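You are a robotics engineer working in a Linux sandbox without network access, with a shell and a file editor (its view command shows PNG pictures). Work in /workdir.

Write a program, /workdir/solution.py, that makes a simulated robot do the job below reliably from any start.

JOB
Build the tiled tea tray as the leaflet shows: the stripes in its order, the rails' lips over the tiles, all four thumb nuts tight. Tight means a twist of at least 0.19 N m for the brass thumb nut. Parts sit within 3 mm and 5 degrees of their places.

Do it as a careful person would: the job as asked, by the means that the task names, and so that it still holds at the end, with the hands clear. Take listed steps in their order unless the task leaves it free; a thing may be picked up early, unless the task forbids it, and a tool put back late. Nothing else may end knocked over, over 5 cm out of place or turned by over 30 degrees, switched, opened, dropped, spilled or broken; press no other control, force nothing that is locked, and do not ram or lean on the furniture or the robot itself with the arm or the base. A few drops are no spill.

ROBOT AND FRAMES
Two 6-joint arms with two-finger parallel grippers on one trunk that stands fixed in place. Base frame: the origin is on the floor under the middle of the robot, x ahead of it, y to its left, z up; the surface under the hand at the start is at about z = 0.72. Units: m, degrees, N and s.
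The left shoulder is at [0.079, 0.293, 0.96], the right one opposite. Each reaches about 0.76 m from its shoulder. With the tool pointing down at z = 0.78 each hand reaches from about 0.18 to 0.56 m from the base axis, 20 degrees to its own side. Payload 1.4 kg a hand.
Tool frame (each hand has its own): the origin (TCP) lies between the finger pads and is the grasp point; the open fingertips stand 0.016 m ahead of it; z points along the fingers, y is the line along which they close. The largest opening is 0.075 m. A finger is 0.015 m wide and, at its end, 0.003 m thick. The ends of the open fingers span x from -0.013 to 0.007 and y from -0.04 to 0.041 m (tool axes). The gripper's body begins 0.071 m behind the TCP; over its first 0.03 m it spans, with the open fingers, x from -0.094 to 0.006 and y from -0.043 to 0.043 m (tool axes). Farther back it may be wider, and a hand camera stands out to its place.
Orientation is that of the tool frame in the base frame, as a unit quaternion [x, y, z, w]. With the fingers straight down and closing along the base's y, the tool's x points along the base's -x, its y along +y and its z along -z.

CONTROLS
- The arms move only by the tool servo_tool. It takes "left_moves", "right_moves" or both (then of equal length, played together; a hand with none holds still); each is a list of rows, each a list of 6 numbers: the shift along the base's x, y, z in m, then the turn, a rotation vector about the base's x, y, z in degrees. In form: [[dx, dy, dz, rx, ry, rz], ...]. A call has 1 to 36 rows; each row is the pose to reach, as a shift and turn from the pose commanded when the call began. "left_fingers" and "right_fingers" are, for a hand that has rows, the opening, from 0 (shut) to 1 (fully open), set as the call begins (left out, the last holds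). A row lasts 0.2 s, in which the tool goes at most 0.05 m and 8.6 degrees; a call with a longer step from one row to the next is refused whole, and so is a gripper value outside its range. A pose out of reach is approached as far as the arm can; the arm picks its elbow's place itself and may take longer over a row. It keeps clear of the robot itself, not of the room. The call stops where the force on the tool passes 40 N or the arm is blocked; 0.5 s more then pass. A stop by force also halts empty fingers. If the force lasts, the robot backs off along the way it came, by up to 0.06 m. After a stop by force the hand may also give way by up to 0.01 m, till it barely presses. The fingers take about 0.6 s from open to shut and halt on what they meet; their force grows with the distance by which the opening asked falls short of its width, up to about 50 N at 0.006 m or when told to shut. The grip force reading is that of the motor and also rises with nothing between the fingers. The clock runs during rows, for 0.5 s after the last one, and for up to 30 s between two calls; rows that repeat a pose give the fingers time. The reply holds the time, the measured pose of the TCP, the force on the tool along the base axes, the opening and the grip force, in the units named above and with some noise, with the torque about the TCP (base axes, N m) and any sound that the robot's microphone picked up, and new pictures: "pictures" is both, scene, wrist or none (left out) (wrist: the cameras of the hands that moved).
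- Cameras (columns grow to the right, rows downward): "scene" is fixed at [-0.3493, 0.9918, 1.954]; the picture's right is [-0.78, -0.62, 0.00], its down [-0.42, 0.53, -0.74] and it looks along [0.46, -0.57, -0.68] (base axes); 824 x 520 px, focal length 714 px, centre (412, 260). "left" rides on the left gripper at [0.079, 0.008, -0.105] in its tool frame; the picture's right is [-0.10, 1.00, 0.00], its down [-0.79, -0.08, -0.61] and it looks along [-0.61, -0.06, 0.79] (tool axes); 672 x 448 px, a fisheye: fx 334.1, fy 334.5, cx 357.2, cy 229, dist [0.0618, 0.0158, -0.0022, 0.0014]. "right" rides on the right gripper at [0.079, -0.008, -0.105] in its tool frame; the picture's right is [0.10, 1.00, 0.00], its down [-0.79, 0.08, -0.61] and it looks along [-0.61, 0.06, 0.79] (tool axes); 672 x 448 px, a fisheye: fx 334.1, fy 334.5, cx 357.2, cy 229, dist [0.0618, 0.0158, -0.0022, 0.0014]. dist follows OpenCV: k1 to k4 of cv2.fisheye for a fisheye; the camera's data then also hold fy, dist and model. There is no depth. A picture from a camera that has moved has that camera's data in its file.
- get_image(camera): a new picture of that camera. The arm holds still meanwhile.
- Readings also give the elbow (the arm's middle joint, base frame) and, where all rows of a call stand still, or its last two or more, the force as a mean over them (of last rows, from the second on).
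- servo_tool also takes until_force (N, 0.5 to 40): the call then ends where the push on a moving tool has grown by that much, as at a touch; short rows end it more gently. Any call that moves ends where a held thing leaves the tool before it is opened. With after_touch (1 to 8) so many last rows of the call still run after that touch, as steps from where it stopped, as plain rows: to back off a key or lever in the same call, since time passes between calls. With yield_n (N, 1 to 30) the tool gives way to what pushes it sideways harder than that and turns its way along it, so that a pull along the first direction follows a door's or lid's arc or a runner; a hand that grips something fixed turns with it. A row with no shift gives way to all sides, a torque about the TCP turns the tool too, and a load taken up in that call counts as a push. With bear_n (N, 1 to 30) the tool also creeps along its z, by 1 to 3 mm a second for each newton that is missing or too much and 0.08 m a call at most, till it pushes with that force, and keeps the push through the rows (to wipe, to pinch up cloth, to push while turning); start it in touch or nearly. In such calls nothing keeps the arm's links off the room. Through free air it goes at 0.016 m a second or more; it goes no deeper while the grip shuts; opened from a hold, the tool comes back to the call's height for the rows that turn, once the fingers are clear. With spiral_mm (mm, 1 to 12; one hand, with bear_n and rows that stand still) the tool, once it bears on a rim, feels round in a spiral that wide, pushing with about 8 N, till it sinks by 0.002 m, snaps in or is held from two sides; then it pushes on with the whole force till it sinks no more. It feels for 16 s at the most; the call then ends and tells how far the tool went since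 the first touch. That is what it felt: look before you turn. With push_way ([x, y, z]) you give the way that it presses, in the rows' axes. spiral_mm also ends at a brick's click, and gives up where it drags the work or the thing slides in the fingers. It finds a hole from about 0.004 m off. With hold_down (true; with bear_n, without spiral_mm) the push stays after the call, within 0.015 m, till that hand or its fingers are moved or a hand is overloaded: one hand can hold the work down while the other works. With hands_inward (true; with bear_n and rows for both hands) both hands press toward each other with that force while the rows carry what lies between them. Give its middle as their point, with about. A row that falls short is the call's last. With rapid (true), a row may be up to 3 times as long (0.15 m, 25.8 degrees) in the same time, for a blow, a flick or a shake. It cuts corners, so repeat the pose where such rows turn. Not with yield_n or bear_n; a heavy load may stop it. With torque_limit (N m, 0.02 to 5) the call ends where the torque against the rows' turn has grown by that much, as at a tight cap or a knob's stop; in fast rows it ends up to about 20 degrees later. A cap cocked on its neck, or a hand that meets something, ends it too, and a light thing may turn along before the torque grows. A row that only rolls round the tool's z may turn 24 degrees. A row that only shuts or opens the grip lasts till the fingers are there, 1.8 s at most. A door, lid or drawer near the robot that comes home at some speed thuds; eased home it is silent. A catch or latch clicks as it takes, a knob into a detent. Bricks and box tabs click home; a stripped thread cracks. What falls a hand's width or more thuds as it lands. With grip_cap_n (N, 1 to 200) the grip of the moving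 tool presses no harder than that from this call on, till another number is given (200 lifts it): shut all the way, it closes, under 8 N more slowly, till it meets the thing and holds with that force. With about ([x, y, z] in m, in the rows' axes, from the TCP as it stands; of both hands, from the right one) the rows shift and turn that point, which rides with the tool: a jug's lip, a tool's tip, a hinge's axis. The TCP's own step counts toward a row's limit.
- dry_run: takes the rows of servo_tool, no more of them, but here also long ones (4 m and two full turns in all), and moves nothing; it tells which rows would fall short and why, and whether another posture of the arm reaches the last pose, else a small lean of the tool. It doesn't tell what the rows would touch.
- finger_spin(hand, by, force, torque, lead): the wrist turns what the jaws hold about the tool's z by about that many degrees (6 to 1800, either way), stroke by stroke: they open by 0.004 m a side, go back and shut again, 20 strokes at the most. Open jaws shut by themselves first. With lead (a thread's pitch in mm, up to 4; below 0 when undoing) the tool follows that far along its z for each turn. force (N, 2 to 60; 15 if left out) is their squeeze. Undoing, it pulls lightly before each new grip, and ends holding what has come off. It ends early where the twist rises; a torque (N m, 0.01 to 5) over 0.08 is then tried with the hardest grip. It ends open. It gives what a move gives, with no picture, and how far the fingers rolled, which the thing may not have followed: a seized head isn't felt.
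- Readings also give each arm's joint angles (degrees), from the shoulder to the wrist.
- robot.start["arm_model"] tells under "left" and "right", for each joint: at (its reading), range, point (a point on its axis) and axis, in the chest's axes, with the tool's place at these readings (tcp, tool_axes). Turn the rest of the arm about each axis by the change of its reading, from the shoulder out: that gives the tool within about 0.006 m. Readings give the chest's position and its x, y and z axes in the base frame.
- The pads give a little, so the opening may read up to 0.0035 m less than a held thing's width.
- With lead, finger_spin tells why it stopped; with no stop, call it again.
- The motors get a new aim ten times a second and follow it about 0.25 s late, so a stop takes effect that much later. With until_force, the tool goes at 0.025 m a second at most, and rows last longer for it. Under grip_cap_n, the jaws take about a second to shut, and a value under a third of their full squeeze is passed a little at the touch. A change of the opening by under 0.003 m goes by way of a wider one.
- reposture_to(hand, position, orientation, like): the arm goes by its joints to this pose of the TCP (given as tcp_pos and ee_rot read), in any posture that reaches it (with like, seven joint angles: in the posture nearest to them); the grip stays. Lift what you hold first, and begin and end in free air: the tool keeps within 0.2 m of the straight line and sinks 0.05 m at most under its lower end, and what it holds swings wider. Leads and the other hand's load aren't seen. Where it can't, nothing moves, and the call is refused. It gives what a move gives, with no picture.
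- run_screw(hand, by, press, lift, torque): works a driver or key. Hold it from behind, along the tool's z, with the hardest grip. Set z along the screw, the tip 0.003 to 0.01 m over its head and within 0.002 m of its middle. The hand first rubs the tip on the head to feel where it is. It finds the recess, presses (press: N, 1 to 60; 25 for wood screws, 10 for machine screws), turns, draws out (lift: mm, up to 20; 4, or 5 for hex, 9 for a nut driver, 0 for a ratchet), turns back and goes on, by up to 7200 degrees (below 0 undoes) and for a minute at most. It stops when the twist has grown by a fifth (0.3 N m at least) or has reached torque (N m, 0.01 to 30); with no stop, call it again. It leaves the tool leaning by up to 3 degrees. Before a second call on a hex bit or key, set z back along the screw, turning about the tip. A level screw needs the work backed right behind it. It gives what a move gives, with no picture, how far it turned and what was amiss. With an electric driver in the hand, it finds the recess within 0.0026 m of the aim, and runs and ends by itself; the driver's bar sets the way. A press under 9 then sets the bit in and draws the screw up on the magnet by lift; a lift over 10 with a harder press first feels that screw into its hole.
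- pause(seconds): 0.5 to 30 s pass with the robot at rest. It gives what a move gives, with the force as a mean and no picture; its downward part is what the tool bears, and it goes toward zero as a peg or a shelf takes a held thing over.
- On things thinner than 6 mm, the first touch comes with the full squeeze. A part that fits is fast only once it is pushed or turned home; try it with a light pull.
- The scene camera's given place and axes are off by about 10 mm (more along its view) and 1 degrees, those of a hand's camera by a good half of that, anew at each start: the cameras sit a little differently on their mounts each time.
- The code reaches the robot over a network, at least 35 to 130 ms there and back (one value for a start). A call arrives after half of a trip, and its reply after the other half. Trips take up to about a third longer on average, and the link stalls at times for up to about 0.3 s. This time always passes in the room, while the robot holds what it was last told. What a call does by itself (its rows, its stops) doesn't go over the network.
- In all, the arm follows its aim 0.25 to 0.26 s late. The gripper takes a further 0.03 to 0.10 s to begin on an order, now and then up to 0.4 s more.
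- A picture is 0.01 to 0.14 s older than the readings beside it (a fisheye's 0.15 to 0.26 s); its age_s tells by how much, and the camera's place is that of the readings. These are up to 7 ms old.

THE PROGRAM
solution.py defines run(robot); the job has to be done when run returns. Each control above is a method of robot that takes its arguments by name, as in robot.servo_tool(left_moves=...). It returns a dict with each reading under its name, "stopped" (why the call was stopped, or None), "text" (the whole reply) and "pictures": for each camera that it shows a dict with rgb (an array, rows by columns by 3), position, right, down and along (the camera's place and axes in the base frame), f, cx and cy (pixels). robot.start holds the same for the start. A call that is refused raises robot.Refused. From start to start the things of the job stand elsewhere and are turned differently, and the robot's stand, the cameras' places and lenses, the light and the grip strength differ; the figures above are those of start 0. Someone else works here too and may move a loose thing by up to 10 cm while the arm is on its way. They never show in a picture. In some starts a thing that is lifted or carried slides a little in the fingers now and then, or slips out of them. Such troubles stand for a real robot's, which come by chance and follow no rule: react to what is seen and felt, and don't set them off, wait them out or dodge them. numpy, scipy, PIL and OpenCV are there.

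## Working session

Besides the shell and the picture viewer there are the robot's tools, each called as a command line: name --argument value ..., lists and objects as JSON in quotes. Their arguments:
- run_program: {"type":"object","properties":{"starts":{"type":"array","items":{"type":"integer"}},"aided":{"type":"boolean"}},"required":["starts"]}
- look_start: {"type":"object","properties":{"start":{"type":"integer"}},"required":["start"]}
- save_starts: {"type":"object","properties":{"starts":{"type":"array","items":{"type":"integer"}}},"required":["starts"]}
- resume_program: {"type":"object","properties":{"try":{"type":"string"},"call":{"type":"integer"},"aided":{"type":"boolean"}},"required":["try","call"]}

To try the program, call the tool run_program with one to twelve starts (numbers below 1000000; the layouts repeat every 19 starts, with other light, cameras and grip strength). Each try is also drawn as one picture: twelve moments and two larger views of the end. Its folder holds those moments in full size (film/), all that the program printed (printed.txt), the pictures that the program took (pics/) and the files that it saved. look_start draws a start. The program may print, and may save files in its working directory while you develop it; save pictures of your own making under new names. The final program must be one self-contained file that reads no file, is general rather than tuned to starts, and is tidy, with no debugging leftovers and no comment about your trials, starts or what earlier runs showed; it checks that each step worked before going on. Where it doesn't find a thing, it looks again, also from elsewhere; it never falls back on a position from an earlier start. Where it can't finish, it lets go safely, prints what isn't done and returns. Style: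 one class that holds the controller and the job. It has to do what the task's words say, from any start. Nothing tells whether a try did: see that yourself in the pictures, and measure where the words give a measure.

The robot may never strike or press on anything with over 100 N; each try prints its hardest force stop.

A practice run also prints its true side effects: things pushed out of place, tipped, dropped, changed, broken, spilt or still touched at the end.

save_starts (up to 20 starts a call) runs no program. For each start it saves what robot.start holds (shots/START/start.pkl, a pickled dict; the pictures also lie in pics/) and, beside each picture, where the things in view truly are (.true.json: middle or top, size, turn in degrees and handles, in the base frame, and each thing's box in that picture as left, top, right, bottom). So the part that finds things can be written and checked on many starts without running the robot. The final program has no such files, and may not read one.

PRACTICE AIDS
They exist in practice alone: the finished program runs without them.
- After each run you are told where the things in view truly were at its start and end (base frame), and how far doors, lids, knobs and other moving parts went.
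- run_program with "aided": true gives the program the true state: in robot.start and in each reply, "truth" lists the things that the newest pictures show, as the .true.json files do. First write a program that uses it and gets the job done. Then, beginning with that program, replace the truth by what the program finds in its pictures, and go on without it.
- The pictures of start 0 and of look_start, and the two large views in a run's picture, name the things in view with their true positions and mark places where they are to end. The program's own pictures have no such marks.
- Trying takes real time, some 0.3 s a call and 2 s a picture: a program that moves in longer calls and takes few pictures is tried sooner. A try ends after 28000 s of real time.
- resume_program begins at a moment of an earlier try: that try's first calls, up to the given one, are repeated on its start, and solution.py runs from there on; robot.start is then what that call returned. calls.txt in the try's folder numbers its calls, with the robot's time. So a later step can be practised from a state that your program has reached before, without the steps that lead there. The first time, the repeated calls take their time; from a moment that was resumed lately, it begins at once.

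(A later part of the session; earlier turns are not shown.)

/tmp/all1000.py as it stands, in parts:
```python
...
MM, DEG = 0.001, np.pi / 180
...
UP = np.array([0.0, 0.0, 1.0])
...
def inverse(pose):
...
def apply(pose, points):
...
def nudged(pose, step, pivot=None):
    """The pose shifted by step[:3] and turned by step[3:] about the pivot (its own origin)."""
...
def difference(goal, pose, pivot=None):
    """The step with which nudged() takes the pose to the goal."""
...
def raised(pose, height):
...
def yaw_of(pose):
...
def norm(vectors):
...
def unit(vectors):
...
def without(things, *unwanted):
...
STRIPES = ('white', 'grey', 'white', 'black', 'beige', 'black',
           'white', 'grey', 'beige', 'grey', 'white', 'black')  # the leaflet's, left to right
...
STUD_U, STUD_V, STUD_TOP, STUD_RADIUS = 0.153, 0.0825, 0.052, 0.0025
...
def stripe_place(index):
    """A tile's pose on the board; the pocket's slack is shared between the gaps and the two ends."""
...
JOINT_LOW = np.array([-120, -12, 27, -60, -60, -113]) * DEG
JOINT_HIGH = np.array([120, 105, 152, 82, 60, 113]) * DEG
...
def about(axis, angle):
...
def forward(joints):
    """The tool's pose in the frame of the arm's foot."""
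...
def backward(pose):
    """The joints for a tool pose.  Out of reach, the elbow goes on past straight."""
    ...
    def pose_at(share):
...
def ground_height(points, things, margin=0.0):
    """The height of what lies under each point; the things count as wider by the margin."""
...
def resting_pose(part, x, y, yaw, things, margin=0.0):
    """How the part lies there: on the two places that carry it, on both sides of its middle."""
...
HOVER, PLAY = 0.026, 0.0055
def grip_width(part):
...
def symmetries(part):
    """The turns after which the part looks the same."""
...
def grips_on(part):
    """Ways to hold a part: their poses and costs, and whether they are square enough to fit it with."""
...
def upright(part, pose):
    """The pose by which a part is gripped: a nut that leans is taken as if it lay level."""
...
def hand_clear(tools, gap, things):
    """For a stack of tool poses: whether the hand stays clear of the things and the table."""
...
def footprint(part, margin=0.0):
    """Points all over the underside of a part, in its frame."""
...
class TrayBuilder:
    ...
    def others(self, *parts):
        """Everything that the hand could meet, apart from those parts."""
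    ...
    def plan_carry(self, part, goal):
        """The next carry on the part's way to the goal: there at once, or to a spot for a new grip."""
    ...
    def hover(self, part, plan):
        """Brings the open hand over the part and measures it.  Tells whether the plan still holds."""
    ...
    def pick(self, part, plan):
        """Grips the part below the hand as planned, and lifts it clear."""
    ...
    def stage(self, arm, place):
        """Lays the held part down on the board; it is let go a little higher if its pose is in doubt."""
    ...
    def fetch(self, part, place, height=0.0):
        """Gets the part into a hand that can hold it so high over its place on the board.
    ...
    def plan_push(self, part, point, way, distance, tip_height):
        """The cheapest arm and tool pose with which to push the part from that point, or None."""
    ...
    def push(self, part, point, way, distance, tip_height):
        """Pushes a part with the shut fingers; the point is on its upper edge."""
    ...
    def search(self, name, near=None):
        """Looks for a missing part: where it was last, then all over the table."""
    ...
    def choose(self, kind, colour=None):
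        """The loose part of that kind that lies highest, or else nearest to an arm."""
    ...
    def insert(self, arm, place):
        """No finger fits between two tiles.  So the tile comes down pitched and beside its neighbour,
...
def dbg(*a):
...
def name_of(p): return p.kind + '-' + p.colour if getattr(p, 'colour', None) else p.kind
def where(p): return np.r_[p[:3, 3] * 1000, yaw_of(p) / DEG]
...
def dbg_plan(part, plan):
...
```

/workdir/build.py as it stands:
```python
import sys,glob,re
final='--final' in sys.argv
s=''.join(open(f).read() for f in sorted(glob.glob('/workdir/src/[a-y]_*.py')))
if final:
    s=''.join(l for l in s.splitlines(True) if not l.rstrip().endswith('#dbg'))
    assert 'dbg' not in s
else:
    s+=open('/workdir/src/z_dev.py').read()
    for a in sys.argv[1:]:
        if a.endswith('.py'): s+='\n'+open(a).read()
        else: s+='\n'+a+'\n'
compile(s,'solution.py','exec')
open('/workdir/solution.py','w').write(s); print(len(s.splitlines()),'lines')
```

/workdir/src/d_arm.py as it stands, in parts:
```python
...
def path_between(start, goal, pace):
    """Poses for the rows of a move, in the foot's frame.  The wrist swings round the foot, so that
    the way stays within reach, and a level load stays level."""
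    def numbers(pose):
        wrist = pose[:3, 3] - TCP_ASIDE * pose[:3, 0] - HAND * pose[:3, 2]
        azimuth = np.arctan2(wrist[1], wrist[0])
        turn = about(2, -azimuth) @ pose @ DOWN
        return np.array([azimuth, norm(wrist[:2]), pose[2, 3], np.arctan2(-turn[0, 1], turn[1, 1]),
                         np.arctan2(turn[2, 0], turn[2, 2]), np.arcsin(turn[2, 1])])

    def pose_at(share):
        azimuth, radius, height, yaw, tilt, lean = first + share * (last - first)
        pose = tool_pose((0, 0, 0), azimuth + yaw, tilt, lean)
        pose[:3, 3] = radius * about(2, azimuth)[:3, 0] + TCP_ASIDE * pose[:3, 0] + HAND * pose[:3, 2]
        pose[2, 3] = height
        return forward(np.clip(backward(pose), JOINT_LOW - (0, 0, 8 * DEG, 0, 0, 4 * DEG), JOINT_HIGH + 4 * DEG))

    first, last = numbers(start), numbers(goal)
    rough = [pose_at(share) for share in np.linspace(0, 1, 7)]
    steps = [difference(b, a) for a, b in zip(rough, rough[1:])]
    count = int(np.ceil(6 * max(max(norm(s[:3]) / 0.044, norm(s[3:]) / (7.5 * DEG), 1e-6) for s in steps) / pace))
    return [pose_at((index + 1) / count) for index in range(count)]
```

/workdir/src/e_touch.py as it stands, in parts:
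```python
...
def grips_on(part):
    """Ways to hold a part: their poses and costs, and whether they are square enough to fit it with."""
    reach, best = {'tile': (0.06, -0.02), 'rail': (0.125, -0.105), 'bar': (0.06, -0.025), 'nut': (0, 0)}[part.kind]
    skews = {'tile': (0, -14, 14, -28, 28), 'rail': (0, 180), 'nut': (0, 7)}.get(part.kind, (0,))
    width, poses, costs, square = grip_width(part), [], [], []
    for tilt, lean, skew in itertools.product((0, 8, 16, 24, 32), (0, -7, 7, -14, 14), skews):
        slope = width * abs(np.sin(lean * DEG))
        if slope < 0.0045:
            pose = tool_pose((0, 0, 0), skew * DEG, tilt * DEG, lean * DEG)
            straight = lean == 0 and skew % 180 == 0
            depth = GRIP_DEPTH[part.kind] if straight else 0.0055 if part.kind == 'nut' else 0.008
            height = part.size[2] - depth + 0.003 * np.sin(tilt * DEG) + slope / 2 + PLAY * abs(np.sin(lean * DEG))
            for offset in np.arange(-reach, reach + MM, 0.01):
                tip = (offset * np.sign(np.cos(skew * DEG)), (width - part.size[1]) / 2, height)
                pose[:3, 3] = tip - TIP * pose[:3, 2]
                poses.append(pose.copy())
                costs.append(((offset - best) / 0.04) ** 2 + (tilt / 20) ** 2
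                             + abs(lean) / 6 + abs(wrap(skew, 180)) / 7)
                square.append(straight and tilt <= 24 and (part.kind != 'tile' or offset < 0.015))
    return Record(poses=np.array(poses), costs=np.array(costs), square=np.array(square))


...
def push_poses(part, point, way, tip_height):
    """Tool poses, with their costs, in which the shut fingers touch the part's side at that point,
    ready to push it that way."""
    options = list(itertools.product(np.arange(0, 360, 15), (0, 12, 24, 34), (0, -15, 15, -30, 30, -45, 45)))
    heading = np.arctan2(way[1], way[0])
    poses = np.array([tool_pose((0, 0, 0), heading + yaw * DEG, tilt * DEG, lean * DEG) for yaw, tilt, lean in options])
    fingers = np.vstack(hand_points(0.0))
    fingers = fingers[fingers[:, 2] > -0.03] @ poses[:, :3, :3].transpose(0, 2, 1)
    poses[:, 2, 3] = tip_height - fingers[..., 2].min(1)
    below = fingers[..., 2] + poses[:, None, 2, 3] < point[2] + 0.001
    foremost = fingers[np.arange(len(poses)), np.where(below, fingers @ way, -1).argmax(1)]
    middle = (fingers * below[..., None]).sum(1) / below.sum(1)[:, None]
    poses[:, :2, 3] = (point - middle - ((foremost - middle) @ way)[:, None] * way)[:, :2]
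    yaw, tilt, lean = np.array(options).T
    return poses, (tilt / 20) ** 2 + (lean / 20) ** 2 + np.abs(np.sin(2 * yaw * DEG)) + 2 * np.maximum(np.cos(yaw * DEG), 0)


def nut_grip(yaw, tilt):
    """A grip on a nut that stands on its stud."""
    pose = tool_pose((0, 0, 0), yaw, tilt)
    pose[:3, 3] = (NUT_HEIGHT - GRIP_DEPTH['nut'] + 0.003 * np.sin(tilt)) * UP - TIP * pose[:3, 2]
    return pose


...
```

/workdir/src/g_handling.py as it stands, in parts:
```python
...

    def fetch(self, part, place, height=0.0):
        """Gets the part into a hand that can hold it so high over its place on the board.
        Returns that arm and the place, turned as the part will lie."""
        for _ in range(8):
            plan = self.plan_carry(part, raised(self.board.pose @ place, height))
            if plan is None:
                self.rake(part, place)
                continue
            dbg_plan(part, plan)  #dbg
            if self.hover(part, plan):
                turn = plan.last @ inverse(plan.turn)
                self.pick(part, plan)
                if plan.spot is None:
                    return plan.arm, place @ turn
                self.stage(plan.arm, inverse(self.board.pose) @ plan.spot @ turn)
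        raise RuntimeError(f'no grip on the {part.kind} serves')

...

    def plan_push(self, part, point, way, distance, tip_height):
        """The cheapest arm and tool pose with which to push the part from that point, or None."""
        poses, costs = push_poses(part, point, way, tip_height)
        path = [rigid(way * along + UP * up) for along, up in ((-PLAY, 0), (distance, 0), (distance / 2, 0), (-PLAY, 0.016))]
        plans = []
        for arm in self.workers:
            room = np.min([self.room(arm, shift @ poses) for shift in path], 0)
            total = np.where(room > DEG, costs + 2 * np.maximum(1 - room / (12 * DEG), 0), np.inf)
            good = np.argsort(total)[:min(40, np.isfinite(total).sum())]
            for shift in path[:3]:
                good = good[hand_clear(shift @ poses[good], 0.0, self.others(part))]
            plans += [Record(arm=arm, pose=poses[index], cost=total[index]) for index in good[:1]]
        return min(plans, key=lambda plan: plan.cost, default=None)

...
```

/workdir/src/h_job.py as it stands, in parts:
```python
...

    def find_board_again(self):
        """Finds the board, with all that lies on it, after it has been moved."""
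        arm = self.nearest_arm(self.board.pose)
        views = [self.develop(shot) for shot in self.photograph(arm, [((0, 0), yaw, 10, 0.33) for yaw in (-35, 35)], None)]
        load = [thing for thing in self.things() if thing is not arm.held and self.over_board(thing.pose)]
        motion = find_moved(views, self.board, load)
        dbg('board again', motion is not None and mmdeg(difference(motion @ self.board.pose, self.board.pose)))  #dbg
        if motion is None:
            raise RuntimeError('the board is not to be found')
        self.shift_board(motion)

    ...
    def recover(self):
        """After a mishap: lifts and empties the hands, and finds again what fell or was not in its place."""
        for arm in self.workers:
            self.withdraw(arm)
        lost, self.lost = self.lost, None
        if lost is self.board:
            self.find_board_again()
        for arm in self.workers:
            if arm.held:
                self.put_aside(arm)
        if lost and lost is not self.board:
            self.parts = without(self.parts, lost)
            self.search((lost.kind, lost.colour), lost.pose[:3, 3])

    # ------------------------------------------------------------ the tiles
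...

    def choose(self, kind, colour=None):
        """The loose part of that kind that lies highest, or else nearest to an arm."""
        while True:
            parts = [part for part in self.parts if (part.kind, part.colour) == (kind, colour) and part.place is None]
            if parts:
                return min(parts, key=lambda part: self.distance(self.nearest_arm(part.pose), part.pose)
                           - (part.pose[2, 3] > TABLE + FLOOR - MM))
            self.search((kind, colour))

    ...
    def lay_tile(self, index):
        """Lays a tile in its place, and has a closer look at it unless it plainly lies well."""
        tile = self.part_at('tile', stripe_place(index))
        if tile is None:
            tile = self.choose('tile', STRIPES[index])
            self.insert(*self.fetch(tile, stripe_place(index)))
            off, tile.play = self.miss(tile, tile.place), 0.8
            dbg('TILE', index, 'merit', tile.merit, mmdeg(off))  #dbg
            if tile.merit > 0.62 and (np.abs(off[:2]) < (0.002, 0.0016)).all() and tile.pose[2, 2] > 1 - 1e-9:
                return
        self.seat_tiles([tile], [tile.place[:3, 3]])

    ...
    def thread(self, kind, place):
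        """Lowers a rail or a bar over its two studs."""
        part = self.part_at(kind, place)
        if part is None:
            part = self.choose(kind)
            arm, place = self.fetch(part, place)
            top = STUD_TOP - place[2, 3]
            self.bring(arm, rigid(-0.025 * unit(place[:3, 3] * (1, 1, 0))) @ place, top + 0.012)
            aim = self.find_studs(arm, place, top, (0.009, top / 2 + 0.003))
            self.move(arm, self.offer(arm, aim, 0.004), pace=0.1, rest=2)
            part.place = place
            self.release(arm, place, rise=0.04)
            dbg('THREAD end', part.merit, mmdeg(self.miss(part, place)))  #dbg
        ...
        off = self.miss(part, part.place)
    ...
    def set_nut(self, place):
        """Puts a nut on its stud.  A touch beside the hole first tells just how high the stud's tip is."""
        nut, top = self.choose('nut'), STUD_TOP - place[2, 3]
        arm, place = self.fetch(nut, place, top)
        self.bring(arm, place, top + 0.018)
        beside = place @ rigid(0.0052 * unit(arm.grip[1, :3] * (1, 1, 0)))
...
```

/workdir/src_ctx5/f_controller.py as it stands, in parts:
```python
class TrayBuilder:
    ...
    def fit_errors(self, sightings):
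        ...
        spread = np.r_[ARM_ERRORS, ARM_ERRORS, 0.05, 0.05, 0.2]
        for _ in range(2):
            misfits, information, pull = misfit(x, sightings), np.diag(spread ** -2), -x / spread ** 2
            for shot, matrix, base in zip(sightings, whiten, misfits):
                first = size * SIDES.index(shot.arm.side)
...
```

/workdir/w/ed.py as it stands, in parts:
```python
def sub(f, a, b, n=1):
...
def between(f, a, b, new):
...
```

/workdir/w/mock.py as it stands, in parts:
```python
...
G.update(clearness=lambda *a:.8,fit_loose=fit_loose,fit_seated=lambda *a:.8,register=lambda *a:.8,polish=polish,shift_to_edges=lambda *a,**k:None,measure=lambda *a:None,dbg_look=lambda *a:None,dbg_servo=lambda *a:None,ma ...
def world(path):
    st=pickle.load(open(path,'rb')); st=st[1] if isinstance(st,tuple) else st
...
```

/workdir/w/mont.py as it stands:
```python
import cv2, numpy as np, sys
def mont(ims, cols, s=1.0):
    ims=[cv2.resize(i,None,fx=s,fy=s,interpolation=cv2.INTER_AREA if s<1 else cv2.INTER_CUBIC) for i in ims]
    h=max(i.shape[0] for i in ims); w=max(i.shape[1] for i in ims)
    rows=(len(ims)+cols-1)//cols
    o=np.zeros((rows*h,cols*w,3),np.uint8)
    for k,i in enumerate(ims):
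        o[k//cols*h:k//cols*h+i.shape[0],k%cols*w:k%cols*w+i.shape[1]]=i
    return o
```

```bash
cd /workdir; python build.py; export OMP_NUM_THREADS=1; cat w/lib.py | head -40; time python w/k1.py
```

```text
2236 lines
import sys,glob,pickle,json,time,os
sys.path.insert(0,'/workdir/w')
_src=''.join(open(_f).read() for _f in sorted(glob.glob('/workdir/src/[a-z]_*.py'))); open('/tmp/all%d.py'%os.getuid(),'w').write(_src)
exec(compile(_src,'/tmp/all%d.py'%os.getuid(),'exec'))
from mont import mont
from geo import load, truth
np.set_printoptions(suppress=True,precision=2,linewidth=190)
def show_rgb(view,gain=150):
    return (255*np.clip(balanced(view,view.image)[...,::-1]*np.array([.72,1,1.18])*gain/255,0,1)**.75).astype(np.uint8)
def draw(view,parts,scale=1,others=(),gain=150,mask=True):
    im=show_rgb(view,gain)
    if mask:
        cs,_=cv2.findContours(view.clear,cv2.RETR_LIST,cv2.CHAIN_APPROX_NONE); cv2.drawContours(im,cs,-1,(255,120,0),1)
    im=cv2.resize(im,None,fx=scale,fy=scale,interpolation=cv2.INTER_CUBIC)
    for p in parts:
        e=measure(view,p,[q for q in (*parts,*others) if q is not p],3)
        if e is None: continue
        w,_=agreement(e,1.3)
        for u,k in zip(project(view,e.points),w):
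            cv2.circle(im,tuple(np.round(((u+.5)*scale-.5)*16).astype(int).tolist()),int(14+5*scale),(0,255,0) if k>.35 else (0,0,255),-1,cv2.LINE_AA,4)
    return im
def plan_rgb(plan,gain=150):
    c=plan.colour; g=c[...,0]; b=(c[...,2]+g)  # log channels
    M=np.array([[0, 1, 0], [1, -1.7, 0.7], [0, -1, 1]])
    rgb=np.exp(c@np.linalg.inv(M).T)*plan.seen[...,None]
    return np.ascontiguousarray((255*np.clip(rgb[...,::-1]*np.array([.72,1,1.18])*gain/255,0,1)**.75).astype(np.uint8).transpose(1,0,2)[::-1])
def tpose(t):
    "true pose of a truth entry as a part"
    n=t['name']; c=t['centre']; a=t['yaw']*DEG; z=t['foot_top_z'][0]
    if 'board' in n: return make_part('board',pose=flat_pose(c[0],c[1],z,a))
    if 'tile' in n: return make_part('tile',n.split()[1],flat_pose(c[0],c[1],c[2]-.005,a+np.pi/2))
    if 'rail' in n: return make_part('rail',pose=flat_pose(c[0],c[1],z,a)@rigid((0,-.0025,0)))
    if 'bar' in n: return make_part('bar',pose=flat_pose(c[0],c[1],z,a+np.pi/2))
def rundir(r): return r if '/' in r else '/workdir/runs/'+r
def replies(r,want=None):
    "call number -> (name, args, reply); pictures decoded only for the wanted calls"
    out={}; f=open(rundir(r)+'/replies.pkl','rb')
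    while True:
        try: n,name,k,rep=pickle.load(f)
        except (EOFError,pickle.UnpicklingError): break
0 []
1 [('tile-white', [717.0, -196.0, 728.0, -45.0], 0), ('tile-grey', [746.0, -167.0, 728.0, -45.0], 0), ('tile-black', [636.0, -56.0, 728.0, -45.0], 0)]
5 [('tile-black', [732.0, 225.0, 720.0, -72.0], 0)]
11 [('tile-black', [681.0, 178.0, 720.0, -78.0], 0)]
12 [('tile-black', [713.0, 331.0, 720.0, -75.0], 0)]
15 [('tile-white', [714.0, 84.0, 720.0, -92.0], 1)]
17 [('tile-grey', [774.0, 334.0, 720.0, 73.0], 0), ('tile-grey', [695.0, 173.0, 720.0, -81.0], 0)]
3 []
16 []
real	0m35.682s
user	0m34.934s
sys	0m0.233s
```

View /workdir/w/a.png

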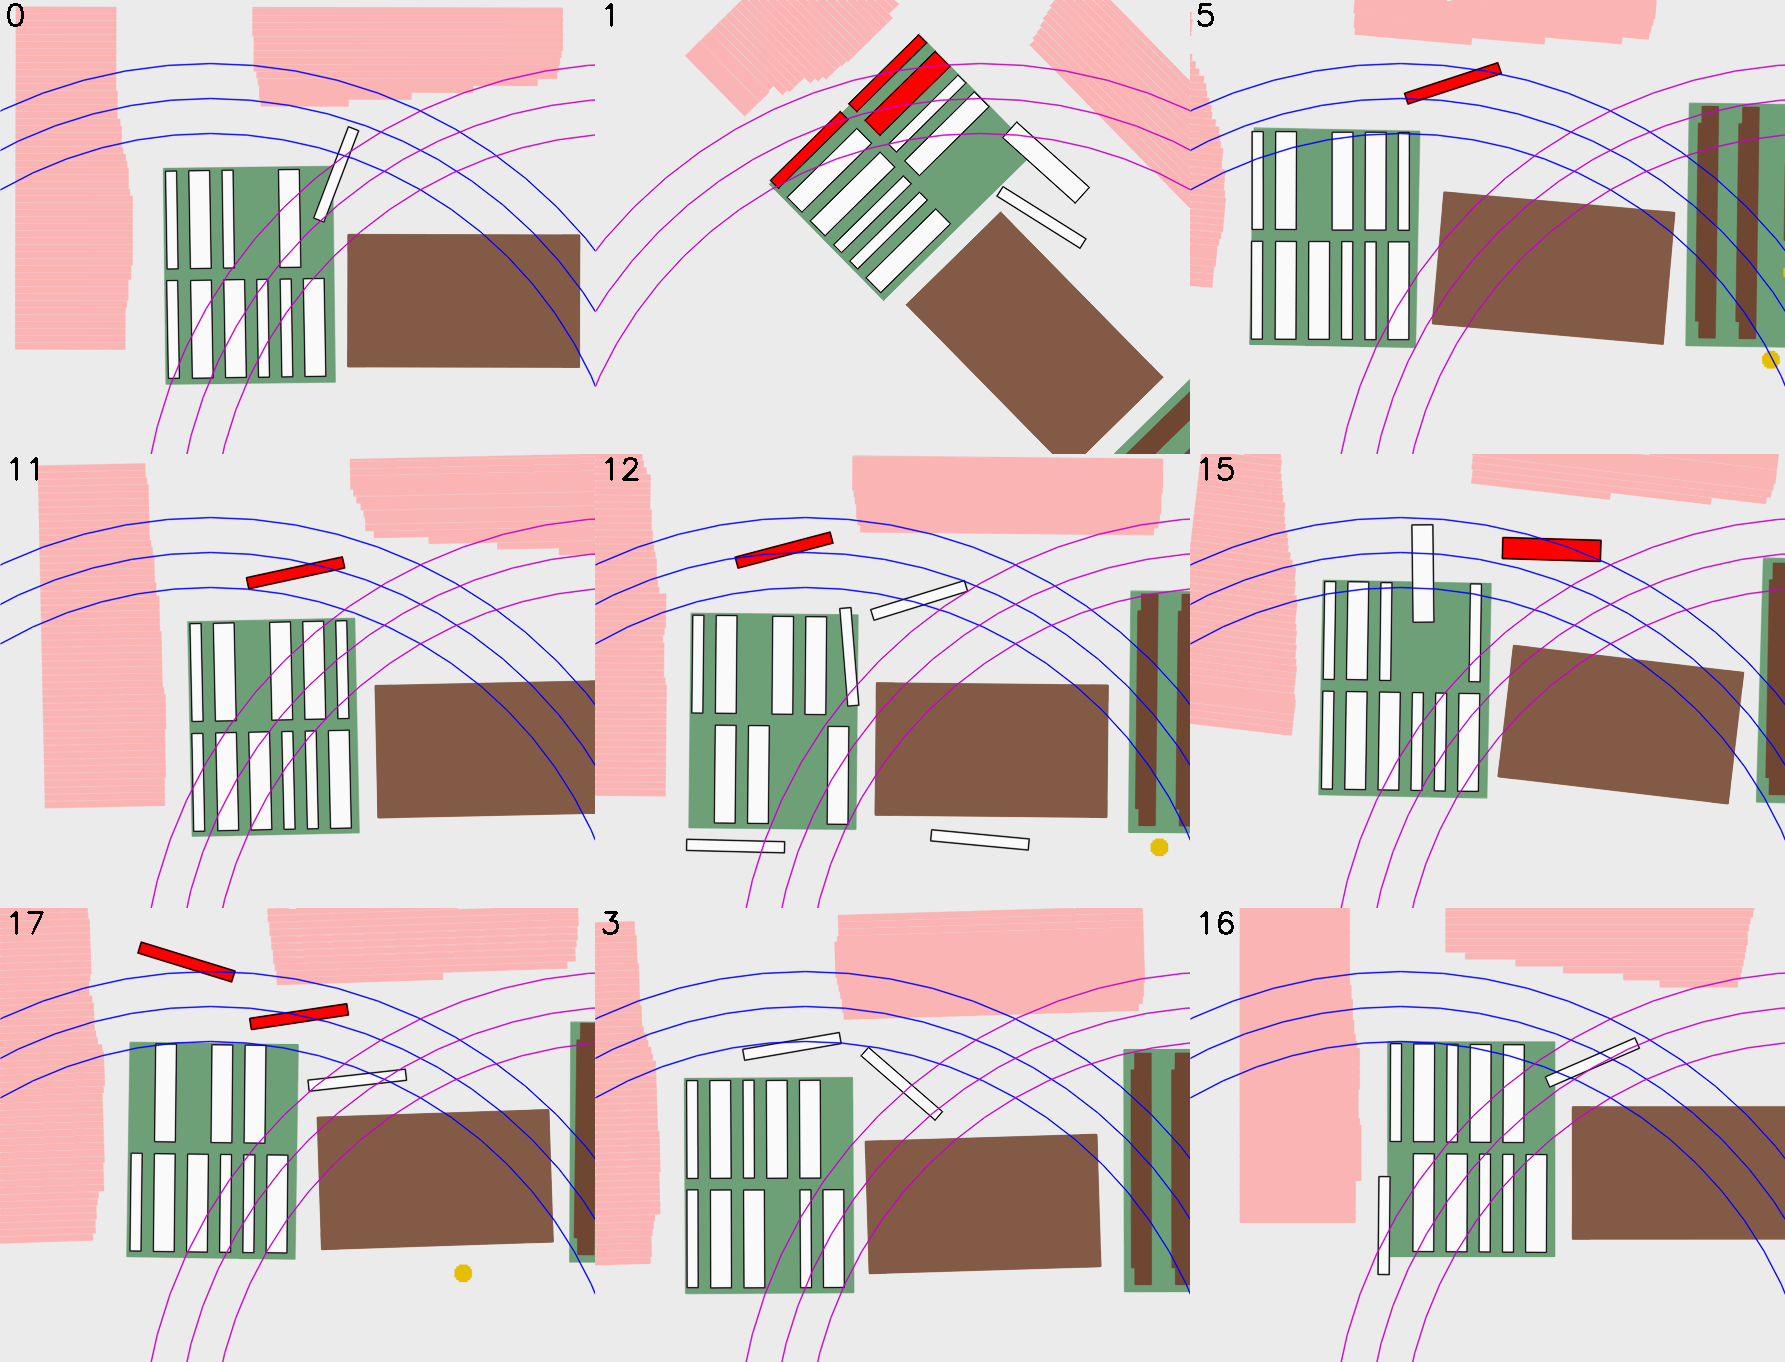

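```bash
cd /workdir; cat w/ed.py; cat > w/e1.py <<'EOF'
from ed import *
between('g_handling', "    def fetch(self, part, place, height=0.0):", "    def plan_push(", '''    def fetch(self, name, place, height=0.0):
        """Gets a part of that kind and colour into a hand that can hold it so high over its place on
        the board.  Returns that arm and the place, turned as the part will lie."""
        for _ in range(10):
            part = self.choose(*name)
            plan = self.plan_carry(part, raised(self.board.pose @ place, height))
            if plan is None:
                self.rake(part)
                continue
            dbg_plan(part, plan)  #dbg
            if self.hover(part, plan):
                turn = plan.last @ inverse(plan.turn)
                self.pick(part, plan)
                if plan.spot is None:
                    return plan.arm, place @ turn
                self.stage(plan.arm, inverse(self.board.pose) @ plan.spot @ turn)
        raise RuntimeError(f'no grip on the {name[0]} serves')

    # ------------------------------------------------------------ pushing

    def ease(self, part, pose, grips):
        """How far from its limits an arm stays in the best grip that it has room for on the part there."""
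        tools = (upright(part, pose) @ symmetries(part)[:, None] @ grips).reshape(-1, 4, 4)
        room = np.max([self.room(arm, tools) for arm in self.workers], 0)
        best = np.argsort(-room)[:150]
        clear = hand_clear(tools[best], grip_width(part) + 2 * PLAY, self.others(part))
        return min(room[best[clear]].max(initial=-np.pi), 12 * DEG)

    def plan_rake(self, part):
        """The push that helps most to grip the part, by swinging one of its ends round the other."""
        def blocked(pose):
            spots = apply(pose, footprint(part, 0.004))
            return (ground_height(spots, self.others(part)) > spots[:, 2] + 0.003).sum()

        grips, end, options = grips_on(part).poses, max(part.size[0] / 2 - 0.015, 0), []
        now, touching = self.ease(part, part.pose, grips), blocked(part.pose)
        turns = about(2, np.arange(0, 360, 45 if part.kind == 'nut' else 180) * DEG)
        for turn, side in itertools.product(turns, (-1, 1)):
            edge, pivot = apply(part.pose @ turn, [(end, -side * part.size[1] / 2, part.size[2]), (min(-end, end - 0.12), 0, 0)])
            for distance in (0.006, 0.012, 0.02, 0.03, 0.045, 0.06, 0.075):
                motion = nudged(np.eye(4), np.r_[0, 0, 0, UP * side * distance / norm(edge - pivot)], pivot)
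                if blocked(motion @ part.pose) > touching:
                    break
                gain = self.ease(part, motion @ part.pose, grips) - now - distance * 30 * DEG
                options.append((gain, edge, unit(apply(motion, edge) - edge), distance, motion))
        for gain, edge, way, distance, motion in sorted(options, key=lambda option: -option[0]):
            stroke = edge, way, distance, edge[2] - part.size[2] + 0.004
            if gain > 0 and self.plan_push(part, *stroke):
                dbg('RAKE', name_of(part), where(part.pose), 'ease', now / DEG, 'gain', gain / DEG, where(motion @ part.pose))  #dbg
                return Record(stroke=stroke, motion=motion)
        return None

    def rake(self, part):
        """Pushes a part that no grip gets at, or else the one next to it, and finds it again."""
        loose = [other for other in self.parts if other.place is None]
        for other in sorted(loose, key=lambda other: norm((other.pose - part.pose)[:2, 3]))[:2]:
            plan = self.plan_rake(other)
            if plan:
                self.push(other, *plan.stroke)
                other.pose = plan.motion @ other.pose
                self.find_again(other)
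                return
        self.lost = part
        raise RuntimeError(f'the {part.kind} is out of reach')

''')
sub('h_job', '''            self.parts = without(self.parts, lost)
            self.search((lost.kind, lost.colour), lost.pose[:3, 3])
''', '''            self.find_again(lost)
''')
sub('h_job', '''    def find_board_again(self):''', '''    def find_again(self, part):
        self.parts = without(self.parts, part)
        self.search((part.kind, part.colour), part.pose[:3, 3])

    def find_board_again(self):''')
sub('h_job', '''            tile = self.choose('tile', STRIPES[index])
            self.insert(*self.fetch(tile, stripe_place(index)))
''', '''            arm, place = self.fetch(('tile', STRIPES[index]), stripe_place(index))
            tile = arm.held
            self.insert(arm, place)
''')
sub('h_job', '''            part = self.choose(kind)
            arm, place = self.fetch(part, place)
            top = STUD_TOP - place[2, 3]
''', '''            arm, place = self.fetch((kind, None), place)
            part, top = arm.held, STUD_TOP - place[2, 3]
''')
sub('h_job', '''        nut, top = self.choose('nut'), STUD_TOP - place[2, 3]
        arm, place = self.fetch(nut, place, top)
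''', '''        top = STUD_TOP - place[2, 3]
        arm, place = self.fetch(('nut', None), place, top)
        nut = arm.held
''')
sub('h_job', "def choose(self, kind, colour=None):", "def choose(self, kind, colour):")
sub('e_touch', "(0, 12, 24, 34), (0, -15, 15, -30, 30, -45, 45)", "(-12, 0, 12, 24, 34), (0, -15, 15, -30, 30, -40, 40, -50, 50)")
EOF
cd w && python e1.py && cd .. && cat >> w/mock.py <<'EOF'
EOF
python - <<'EOF'
p='/workdir/w/mock.py'; s=open(p).read()
s=s.replace("def world(path):","def _again(self,part): part.pose=resting_pose(part,*part.pose[:2,3],yaw_of(part.pose),self.others(part))\nTrayBuilder.find_again=_again\ndef world(path):")
open(p,'w').write(s)
EOF
export OMP_NUM_THREADS=1; for l in 1 5 11 12 15 17; do echo == $l; CHECK=1 python w/mock.py w/world$l.pkl "range(12)" 2>&1 | grep -E 'RAKE|PUSH|TROUBLE|Error|calls|OOR|HIT' | cut -c1-170 | head -24; done
```

```text
def sub(f, a, b, n=1):
    f='/workdir/src/'+f+('' if f.endswith('.py') else '.py')
    s=open(f).read(); assert s.count(a)>=1, (f,a); assert n==0 or s.count(a)==n, (f,a,s.count(a)); open(f,'w').write(s.replace(a,b))
def between(f, a, b, new):
    f='/workdir/src/'+f+('' if f.endswith('.py') else '.py')
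    s=open(f).read(); assert s.count(a)==1,(a,s.count(a)); i=s.index(a); j=len(s) if b is None else s.index(b,i+1); open(f,'w').write(s[:i]+new+s[j:])
== 1
  55  103.0 RAKE tile-black [636.4 -55.5 728.0 -45.5] ease -4.53 gain 15.18 [650.2 -35.7 728.0 -24.1]
  55  103.0 PUSH tile-black right [669.3 -100.4 738.0] [0.6 0.8 0.0] 45.00 cost 5.14
HIT? 81 [573.52 -52.3  748.22 131.52]
HIT? 81 [573.52 -52.3  748.22 131.52]
HIT? 81 [573.52 -52.3  748.22 131.52]
HIT? 111 [ 632.69 -227.2   748.22  131.57]
HIT? 111 [ 632.69 -227.2   748.22  131.57]
HIT? 111 [ 632.69 -227.2   748.22  131.57]
 129  239.2 RAKE tile-white [717.3 -195.7 728.0 -45.5] ease -31.33 gain 42.43 [707.3 -208.3 728.0 -31.3]
 129  239.2 PUSH tile-white right [689.4 -146.0 738.0] [-0.7 -0.7 0.0] 30.00 cost 3.11
 135  253.2 RAKE tile-grey [746.1 -167.5 728.0 -45.4] ease -82.69 gain 50.30 [736.1 -180.1 728.0 -31.2]
 135  253.2 PUSH tile-grey right [713.2 -122.7 738.0] [-0.7 -0.7 0.0] 30.00 cost 4.86
 141  263.2 TROUBLE the tile is out of reach
 143  266.0 TROUBLE the tile is out of reach
 145  268.2 TROUBLE the tile is out of reach
 147  270.4 TROUBLE the tile is out of reach
 149  272.6 TROUBLE the tile is out of reach
calls 149 pics 75 sim 272.6 cpu 38.950191020965576
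    raise RuntimeError(trouble)
RuntimeError: the tile is out of reach
== 5
 121  220.4 RAKE tile-black [731.6 225.1 720.0 -71.9] ease -70.97 gain 81.62 [710.5 213.5 720.0 -50.5]
 121  220.4 PUSH tile-black left [722.1 279.9 730.0] [-0.9 -0.4 0.0] 45.00 cost 4.50
calls 147 pics 88 sim 274.8 cpu 14.450806617736816
== 11
HIT? 78 [ 482.03  318.76  749.63 -178.79]
HIT? 78 [ 482.03  318.76  749.63 -178.79]
HIT? 78 [ 482.03  318.76  749.63 -178.79]
 150  291.8 RAKE tile-black [680.9 178.5 720.0 -77.8] ease -6.96 gain 18.60 [674.7 176.8 720.0 -72.1]
 150  291.8 PUSH tile-black left [677.1 233.9 730.0] [-1.0 -0.2 0.0] 12.00 cost 2.61
HIT? 158 [651.27 236.95 741.01 103.97]
HIT? 158 [651.27 236.95 741.01 103.97]
HIT? 158 [651.27 236.95 741.01 103.97]
calls 178 pics 97 sim 351.3999999999999 cpu 37.187016248703
== 12
HIT? 56 [627.84 169.39 741.03 103.25]
HIT? 56 [627.84 169.39 741.03 103.25]
HIT? 56 [627.84 169.39 741.03 103.25]
 129  240.8 RAKE tile-black [713.4 330.7 720.0 -75.2] ease -57.91 gain 68.56 [691.7 320.3 720.0 -53.8]
 129  240.8 PUSH tile-black left [707.1 385.9 730.0] [-0.9 -0.4 0.0] 45.00 cost 3.94
calls 156 pics 91 sim 304.19999999999993 cpu 20.065260410308838
== 15
 120  224.0 RAKE tile-white [714.4 84.1 720.3 -91.7] ease -117.78 gain 127.53 [676.4 73.2 720.3 -56.2]
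 120  224.0 PUSH tile-white left [730.8 138.6 730.4] [-1.0 -0.2 0.0] 75.00 cost 6.07
calls 159 pics 91 sim 311.59999999999997 cpu 21.365788459777832
== 17
  77  138.4 RAKE tile-grey [695.5 173.5 719.7 -81.4] ease -40.40 gain 11.55 [689.2 172.2 719.7 -75.7]
  77  138.4 PUSH tile-grey left [695.2 229.1 729.6] [-1.0 -0.1 0.0] 12.00 cost 2.25
  83  150.0 RAKE tile-grey [689.2 172.2 720.0 -75.7] ease -29.36 gain 6.37 [699.3 175.7 720.0 -66.2]
  83  150.0 PUSH tile-grey left [695.0 116.9 730.0] [1.0 0.3 0.0] 20.00 cost 4.86
  83  150.0 TROUBLE step [-31.03   1.11 -26.49   2.09   7.24  -5.83]
  85  153.0 RAKE tile-grey [689.2 172.2 720.0 -75.7] ease -29.36 gain 6.37 [699.3 175.7 720.0 -66.2]
  85  153.0 PUSH tile-grey left [695.0 116.9 730.0] [1.0 0.3 0.0] 20.00 cost 4.86
  85  153.0 TROUBLE step [-31.03   1.11 -26.5    2.09   7.24  -5.83]
  87  155.2 RAKE tile-grey [689.2 172.2 720.0 -75.7] ease -29.36 gain 6.37 [699.3 175.7 720.0 -66.2]
  87  155.2 PUSH tile-grey left [695.0 116.9 730.0] [1.0 0.3 0.0] 20.00 cost 4.86
  87  155.2 TROUBLE step [-31.03   1.12 -26.5    2.09   7.24  -5.83]
  89  157.4 RAKE tile-grey [689.2 172.2 720.0 -75.7] ease -29.36 gain 6.37 [699.3 175.7 720.0 -66.2]
  89  157.4 PUSH tile-grey left [695.0 116.9 730.0] [1.0 0.3 0.0] 20.00 cost 4.86
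  89  157.4 TROUBLE step [-31.04   1.12 -26.5    2.09   7.24  -5.83]
  91  159.6 RAKE tile-grey [689.2 172.2 720.0 -75.7] ease -29.36 gain 6.37 [699.3 175.7 720.0 -66.2]
  91  159.6 PUSH tile-grey left [695.0 116.9 730.0] [1.0 0.3 0.0] 20.00 cost 4.86
  91  159.6 TROUBLE step [-31.04   1.12 -26.5    2.09   7.24  -5.83]
calls 91 pics 50 sim 159.59999999999997 cpu 11.548629999160767
    raise RuntimeError(trouble)
RuntimeError: step [-31.04   1.12 -26.5    2.09   7.24  -5.83]
```

```bash
cd /workdir; cat > w/e1.py <<'EOF'
from ed import *
between('d_arm', "    rough = [pose_at(share)", None, '''    count = 6
    for margin in (1.0, 1.1, 1.1):
        poses = [pose_at(share) for share in np.linspace(0, 1, count + 1)]
        steps = np.array([difference(b, a) for a, b in zip(poses, poses[1:])])
        longest = max(norm(steps[:, :3]).max() / 0.044, norm(steps[:, 3:]).max() / (7.5 * DEG), 1e-6) / pace
        if margin > 1 and longest < margin:
            break
        count = int(np.ceil(count * longest))
    return [pose_at((index + 1) / count) for index in range(count)]
''')
sub('e_touch', "itertools.product((0, 8, 16, 24, 32), (0, -7", "itertools.product((0, 8, 16, 24, 32, 40), (0, -7")
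EOF
cd w && python e1.py && cd ..; export OMP_NUM_THREADS=1; for l in 1 17; do echo == $l; CHECK=1 python w/mock.py w/world$l.pkl "range(12)" 2>&1 | grep -E 'RAKE|PUSH|TROUBLE|Error|calls|OOR|HIT|PLAN.*spot \[' | cut -c1-170 | uniq| head -34; done
```

```text
== 1
  55  103.0 RAKE tile-black [636.4 -55.5 728.0 -45.5] ease -4.53 gain 15.93 [643.5 -47.4 728.0 -36.0]
  55  103.0 PUSH tile-black right [669.3 -100.4 738.0] [0.7 0.7 0.0] 20.00 cost 3.27
  61  116.6 PLAN tile-black [688.5 -223.8 728.0 -45.2] right cost 6.69 off -68.23 rot [3.9 -31.8 13.6] spot [423.7 -367.2 740.0 14.5]
  80  154.6 PLAN tile-white [607.5 -84.1 728.0 -45.4] right cost 3.59 off -46.51 rot [6.9 -24.0 -1.5] spot [405.9 -384.7 740.0 -15.5]
HIT? 81 [573.52 -52.3  748.22 131.52]
 110  210.0 PLAN tile-beige [659.6 -251.9 728.0 -45.3] right cost 2.90 off -36.51 rot [6.9 -24.0 -1.5] spot [388.0 -402.2 740.0 -15.5]
HIT? 111 [ 632.69 -227.2   748.22  131.57]
 129  244.4 RAKE tile-grey [746.1 -167.5 728.0 -45.4] ease -66.78 gain 6.78 [758.9 -157.7 728.0 -59.7]
 129  244.4 PUSH tile-grey right [701.8 -133.9 738.0] [0.8 0.7 0.0] 30.00 cost 4.86
 135  256.2 RAKE tile-grey [758.9 -157.7 725.8 -59.7] ease -77.31 gain 3.11 [761.6 -156.0 725.8 -56.8]
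 135  256.2 PUSH tile-grey right [779.3 -208.3 740.4] [0.9 0.5 0.0] 6.00 cost 7.80
HIT? 135 [ 586.96 -133.17  741.62  145.83]
HIT? 135 [ 569.32 -138.28  730.58  148.48]
HIT? 135 [ 551.8  -143.7   720.81  151.04]
HIT? 135 [ 534.57 -149.39  712.33  153.52]
HIT? 135 [ 517.83 -155.29  705.12  155.95]
HIT? 135 [ 501.73 -161.37  699.13  158.35]
HIT? 135 [ 486.44 -167.59  694.28  160.73]
HIT? 135 [ 472.08 -173.9   690.47  163.14]
HIT? 135 [ 461.72 -179.74  685.88  165.74]
HIT? 135 [ 457.04 -184.81  678.93  168.62]
HIT? 135 [ 452.68 -190.06  672.48  171.52]
HIT? 135 [ 448.7  -195.46  666.56  174.44]
HIT? 135 [ 445.15 -200.98  661.22  177.39]
HIT? 135 [ 442.08 -206.57  656.47 -179.65]
HIT? 135 [ 439.52 -212.22  652.34 -176.68]
HIT? 135 [ 437.53 -217.9   648.84 -173.69]
HIT? 135 [ 436.13 -223.56  645.99 -170.69]
HIT? 135 [ 435.33 -229.18  643.79 -167.69]
HIT? 135 [ 435.16 -234.73  642.24 -164.69]
HIT? 135 [ 435.63 -240.18  641.35 -161.69]
HIT? 135 [ 436.74 -245.51  641.12 -158.69]
HIT? 136 [ 438.48 -250.69  641.55 -155.7 ]
HIT? 136 [ 440.84 -255.7   642.63 -152.73]
== 17
  77  138.4 RAKE tile-grey [695.5 173.5 719.7 -81.4] ease -40.40 gain 11.55 [689.2 172.2 719.7 -75.7]
  77  138.4 PUSH tile-grey left [695.2 229.1 729.6] [-1.0 -0.1 0.0] 12.00 cost 2.25
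  83  150.0 RAKE tile-grey [689.2 172.2 720.0 -75.7] ease -29.36 gain 6.37 [699.3 175.7 720.0 -66.2]
  83  150.0 PUSH tile-grey left [695.0 116.9 730.0] [1.0 0.3 0.0] 20.00 cost 4.86
HIT? 83 [ 495.95  190.16  741.55 -153.41]
HIT? 83 [ 493.1   192.81  738.1  -156.81]
HIT? 83 [ 490.79  195.61  735.41 -160.22]
HIT? 83 [ 489.02  198.53  733.49 -163.65]
HIT? 83 [ 487.85  201.5   732.39 -167.09]
HIT? 83 [ 487.26  204.5   732.13 -170.55]
HIT? 83 [ 487.29  207.46  732.71 -174.01]
HIT? 83 [ 487.92  210.35  734.16 -177.49]
HIT? 83 [489.14 213.12 736.48 179.02]
HIT? 83 [490.94 215.72 739.68 175.52]
HIT? 83 [493.28 218.13 743.74 172.02]
  90  171.2 TROUBLE the tile is out of reach
  92  174.2 TROUBLE the tile is out of reach
  94  176.4 TROUBLE the tile is out of reach
  96  178.6 TROUBLE the tile is out of reach
  98  180.8 TROUBLE the tile is out of reach
calls 98 pics 51 sim 180.79999999999998 cpu 29.08246088027954
    raise RuntimeError(trouble)
RuntimeError: the tile is out of reach
```

```bash
cd /workdir; cat > w/e1.py <<'EOF'
from ed import *
sub('d_arm', '''        return forward(np.clip(backward(pose), JOINT_LOW - (0, 0, 8 * DEG, 0, 0, 4 * DEG), JOINT_HIGH + 4 * DEG))
''', '''        drawn_in = np.tile(pose, (100, 1, 1))
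        drawn_in[:, :3, 3] -= np.outer(0.002 * np.arange(100), about(2, azimuth)[:3, 0])
        joints = backward(drawn_in)
        joints = joints[np.argmax(joints[:, 2] > JOINT_LOW[2] - 7 * DEG)]
        pose = forward(np.clip(joints, JOINT_LOW - 7 * DEG, JOINT_HIGH + 4 * DEG))
        return raised(pose, height - pose[2, 3])
''')
between('g_handling', "    def ease(self", "    def plan_push(", '''    def ease(self, part, pose, grips):
        """How far from its limits an arm stays in the best grip that it has room for on the part there."""
        tools = (upright(part, pose) @ symmetries(part)[:, None] @ grips).reshape(-1, 4, 4)
        room = np.max([self.room(arm, tools) for arm in self.workers], 0)
        best = np.argsort(-room)[:150]
        clear = hand_clear(tools[best], grip_width(part) + 2 * PLAY, self.others(part))
        return min(room[best[clear]].max(initial=-np.pi), 20 * DEG)

    def plan_rake(self, part):
        """The first of one or two pushes that help most to grip the part, or None."""
        grips, things = grips_on(part).poses, self.others(part)
        now, routes = self.ease(part, part.pose, grips), [[push] for push in pushes_on(part, part.pose, things)]
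        for _ in range(2):
            routes = [route for route in routes if self.plan_push(part, *route[0].stroke)]
            merits = np.array([self.ease(part, route[-1].pose, grips) - sum(0.5 * push.stroke[2] + DEG for push in route)
                               for route in routes])
            best = next((index for index in np.argsort(-merits) if self.plan_push(part, *routes[index][-1].stroke)), None)
            if best is None or merits[best] > 6 * DEG or len(routes[-1]) > 1:
                break
            routes += [route + [push] for route in routes for push in pushes_on(part, route[0].pose, things)]
        if best is None or merits[best] < now:
            return None
        dbg('RAKE', name_of(part), where(part.pose), 'ease', now / DEG, '->', merits[best] / DEG, *[where(push.pose) for push in routes[best]])  #dbg
        return Record(part=part, push=routes[best][0], merit=merits[best])

    def rake(self, part):
        """Pushes a part that no grip gets at, or else one that is in its way, and finds it again."""
        near = [other for other in self.parts if other.place is None and norm((other.pose - part.pose)[:2, 3]) < 0.06]
        plan = max(filter(None, map(self.plan_rake, near)), key=lambda plan: plan.merit, default=None)
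        if plan is None:
            self.lost = part
            raise RuntimeError(f'the {part.kind} is out of reach')
        self.push(plan.part, *plan.push.stroke)
        plan.part.pose = plan.push.pose
        self.find_again(plan.part)

''')
sub('g_handling', '''        for _ in range(2):
            routes = [route for route in routes if self.plan_push(part, *route[0].stroke)]
''', '''        routes = [route for route in routes if self.plan_push(part, *route[0].stroke)]
        while True:
''')
sub('g_handling', '''            routes += [route + [push] for route in routes for push in pushes_on(part, route[0].pose, things)]
''', '''            routes += [route + [push] for route in routes for push in pushes_on(part, route[0].pose, things)]
''')
sub('e_touch', "def nut_grip(", '''def pushes_on(part, pose, things):
    """Pushes that slide the part along itself, or swing one end round the other, short of the things.
    Each has its stroke (point, way, distance, height of the fingertips) and the pose that it leads to."""
    def blocked(pose):
        spots = apply(pose, footprint(part, 0.004))
        return (ground_height(spots, things) > spots[:, 2] + 0.003).sum()

    (end, side, top), touching, pushes = part.size * (0.5, 0.5, 1), blocked(pose), []
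    turns = about(2, np.arange(0, 360, 30 if part.kind == 'nut' else 180) * DEG)
    for turn, swing in itertools.product(turns, (0,) if part.kind == 'nut' else (0, -1, 1)):
        point, pivot = apply(pose @ turn, [(end - 0.015 * abs(swing), -swing * side, top), (0.005 - end, 0, top)])
        for distance in (0.012, 0.025, 0.04, 0.06, 0.085):
            step = np.r_[0, 0, 0, swing * UP / norm(point - pivot)] if swing else np.r_[unit(pivot - point) * (1, 1, 0), 0, 0, 0]
            motion = nudged(np.eye(4), distance * step, pivot)
            if blocked(motion @ pose) > touching:
                break
            stroke = point, unit(apply(motion, point) - point), distance, point[2] - top + 0.004
            pushes.append(Record(stroke=stroke, pose=motion @ pose))
    return pushes


def nut_grip(''')
EOF
cd w && python e1.py && cd ..; export OMP_NUM_THREADS=1; for l in 1 17; do echo == $l; CHECK=1 python w/mock.py w/world$l.pkl "range(12)" 2>&1 | grep -E 'RAKE|PUSH|TROUBLE|Error|calls|OOR|HIT|PLAN.*spot \[' | cut -c1-170 | uniq| head -34; done
```

```text
== 1
  55  103.0 RAKE tile-black [636.4 -55.5 728.0 -45.5] ease -4.53 -> 18.28 [618.9 -37.7 728.0 -45.5]
  55  103.0 PUSH tile-black right [685.5 -105.4 738.0] [-0.7 0.7 0.0] 25.00 cost 5.14
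  61  115.2 PLAN tile-black [618.9 -37.7 728.0 -45.5] right cost 5.65 off -56.51 rot [13.8 -23.9 -2.9] spot [423.7 -367.2 740.0 -15.5]
  80  151.4 PLAN tile-white [607.5 -84.1 728.0 -45.4] right cost 3.59 off -46.51 rot [6.9 -24.0 -1.5] spot [405.9 -384.7 740.0 -15.5]
HIT? 81 [573.52 -52.3  748.22 131.52]
 110  206.8 PLAN tile-beige [659.6 -251.9 728.0 -45.3] right cost 2.90 off -36.51 rot [6.9 -24.0 -1.5] spot [388.0 -402.2 740.0 -15.5]
HIT? 111 [ 632.69 -227.2   748.22  131.57]
 129  241.2 RAKE tile-white [717.3 -195.7 728.0 -45.5] ease -31.33 -> 14.17 [657.7 -135.1 728.0 -45.5]
 129  241.2 RAKE tile-grey [746.1 -167.5 728.0 -45.4] ease -66.78 -> -47.02 [750.9 -163.2 728.0 -51.1] [756.2 -159.3 728.0 -56.9]
 129  241.2 PUSH tile-white right [766.4 -245.6 738.0] [-0.7 0.7 0.0] 85.00 cost 7.84
 135  255.0 RAKE tile-grey [746.1 -167.5 728.0 -45.4] ease -66.78 -> -42.12 [750.5 -162.7 728.0 -39.7] [760.1 -153.3 728.0 -51.6]
 135  255.0 PUSH tile-grey right [779.0 -212.3 738.0] [0.7 0.7 0.0] 12.00 cost 8.45
 141  264.6 RAKE tile-grey [750.5 -162.7 728.0 -39.7] ease -54.12 -> -31.28 [796.7 -201.0 728.0 -39.7] [782.9 -230.0 728.0 -11.1]
 141  264.6 PUSH tile-grey right [696.6 -118.0 738.0] [0.8 -0.6 0.0] 60.00 cost 5.44
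 148  282.6 RAKE tile-grey [796.7 -201.0 725.6 -39.7] ease -67.00 -> -43.05 [805.9 -208.7 725.6 -39.7] [792.0 -237.9 725.6 -11.1]
 148  282.6 PUSH tile-grey right [743.6 -157.0 741.2] [0.8 -0.6 0.0] 12.00 cost 5.58
 154  291.6 RAKE tile-grey [805.9 -208.7 725.0 -39.7] ease -76.52 -> -39.58 [792.0 -237.9 725.0 -11.1]
 154  291.6 PUSH tile-grey right [769.3 -167.9 739.0] [-0.5 -0.9 0.0] 60.00 cost 10.86
 160  303.2 TROUBLE the tile is out of reach
 162  306.0 TROUBLE the tile is out of reach
 164  308.2 TROUBLE the tile is out of reach
 166  310.4 TROUBLE the tile is out of reach
 168  312.6 TROUBLE the tile is out of reach
calls 168 pics 78 sim 312.6000000000001 cpu 304.90967416763306
    raise RuntimeError(trouble)
RuntimeError: the tile is out of reach
== 17
  77  138.4 RAKE tile-grey [695.5 173.5 719.7 -81.4] ease -40.40 -> 13.85 [708.2 89.4 719.7 -81.4] [678.6 77.0 719.7 -52.9]
  77  138.4 PUSH tile-grey left [685.1 242.7 729.6] [0.1 -1.0 0.0] 85.00 cost 3.10
  83  152.4 RAKE tile-grey [708.2 89.4 720.0 -81.4] ease -78.83 -> 17.28 [678.6 77.0 720.0 -52.9]
  83  152.4 PUSH tile-grey left [707.9 145.0 730.0] [-0.9 -0.3 0.0] 60.00 cost 4.87
  89  163.4 PLAN tile-grey [678.6 77.0 720.0 -52.9] left cost 4.38 off -50.28 rot [0.0 -40.0 0.0] spot [462.7 -21.0 740.0 -13.1]
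 122  232.8 RAKE tile-grey [773.6 334.3 719.8 72.9] ease -134.68 -> 13.85 [737.8 361.6 719.8 32.4]
 122  232.8 PUSH tile-grey left [765.0 279.4 729.7] [-0.8 0.6 0.0] 85.00 cost 8.66
HIT? 122 [734.8  191.42 808.49 -96.56]
 128  246.8 PLAN tile-grey [737.8 361.6 720.0 32.4] left cost 5.12 off -70.28 rot [0.0 -40.0 0.0] spot [462.7 -21.0 740.0 -13.1]
 149  290.0 PLAN tile-white [586.5 364.3 727.7 -0.7] left cost 0.29 off -22.23 rot [0.0 -8.0 0.0] spot [462.7 -21.0 740.0 1.9]
 171  336.4 PLAN tile-black [604.7 90.4 719.8 -83.6] left cost 3.27 off -42.23 rot [14.0 -8.0 -1.0] spot [462.7 -21.0 740.0 -13.1]
calls 194 pics 103 sim 388.1999999999999 cpu 114.15186023712158
```

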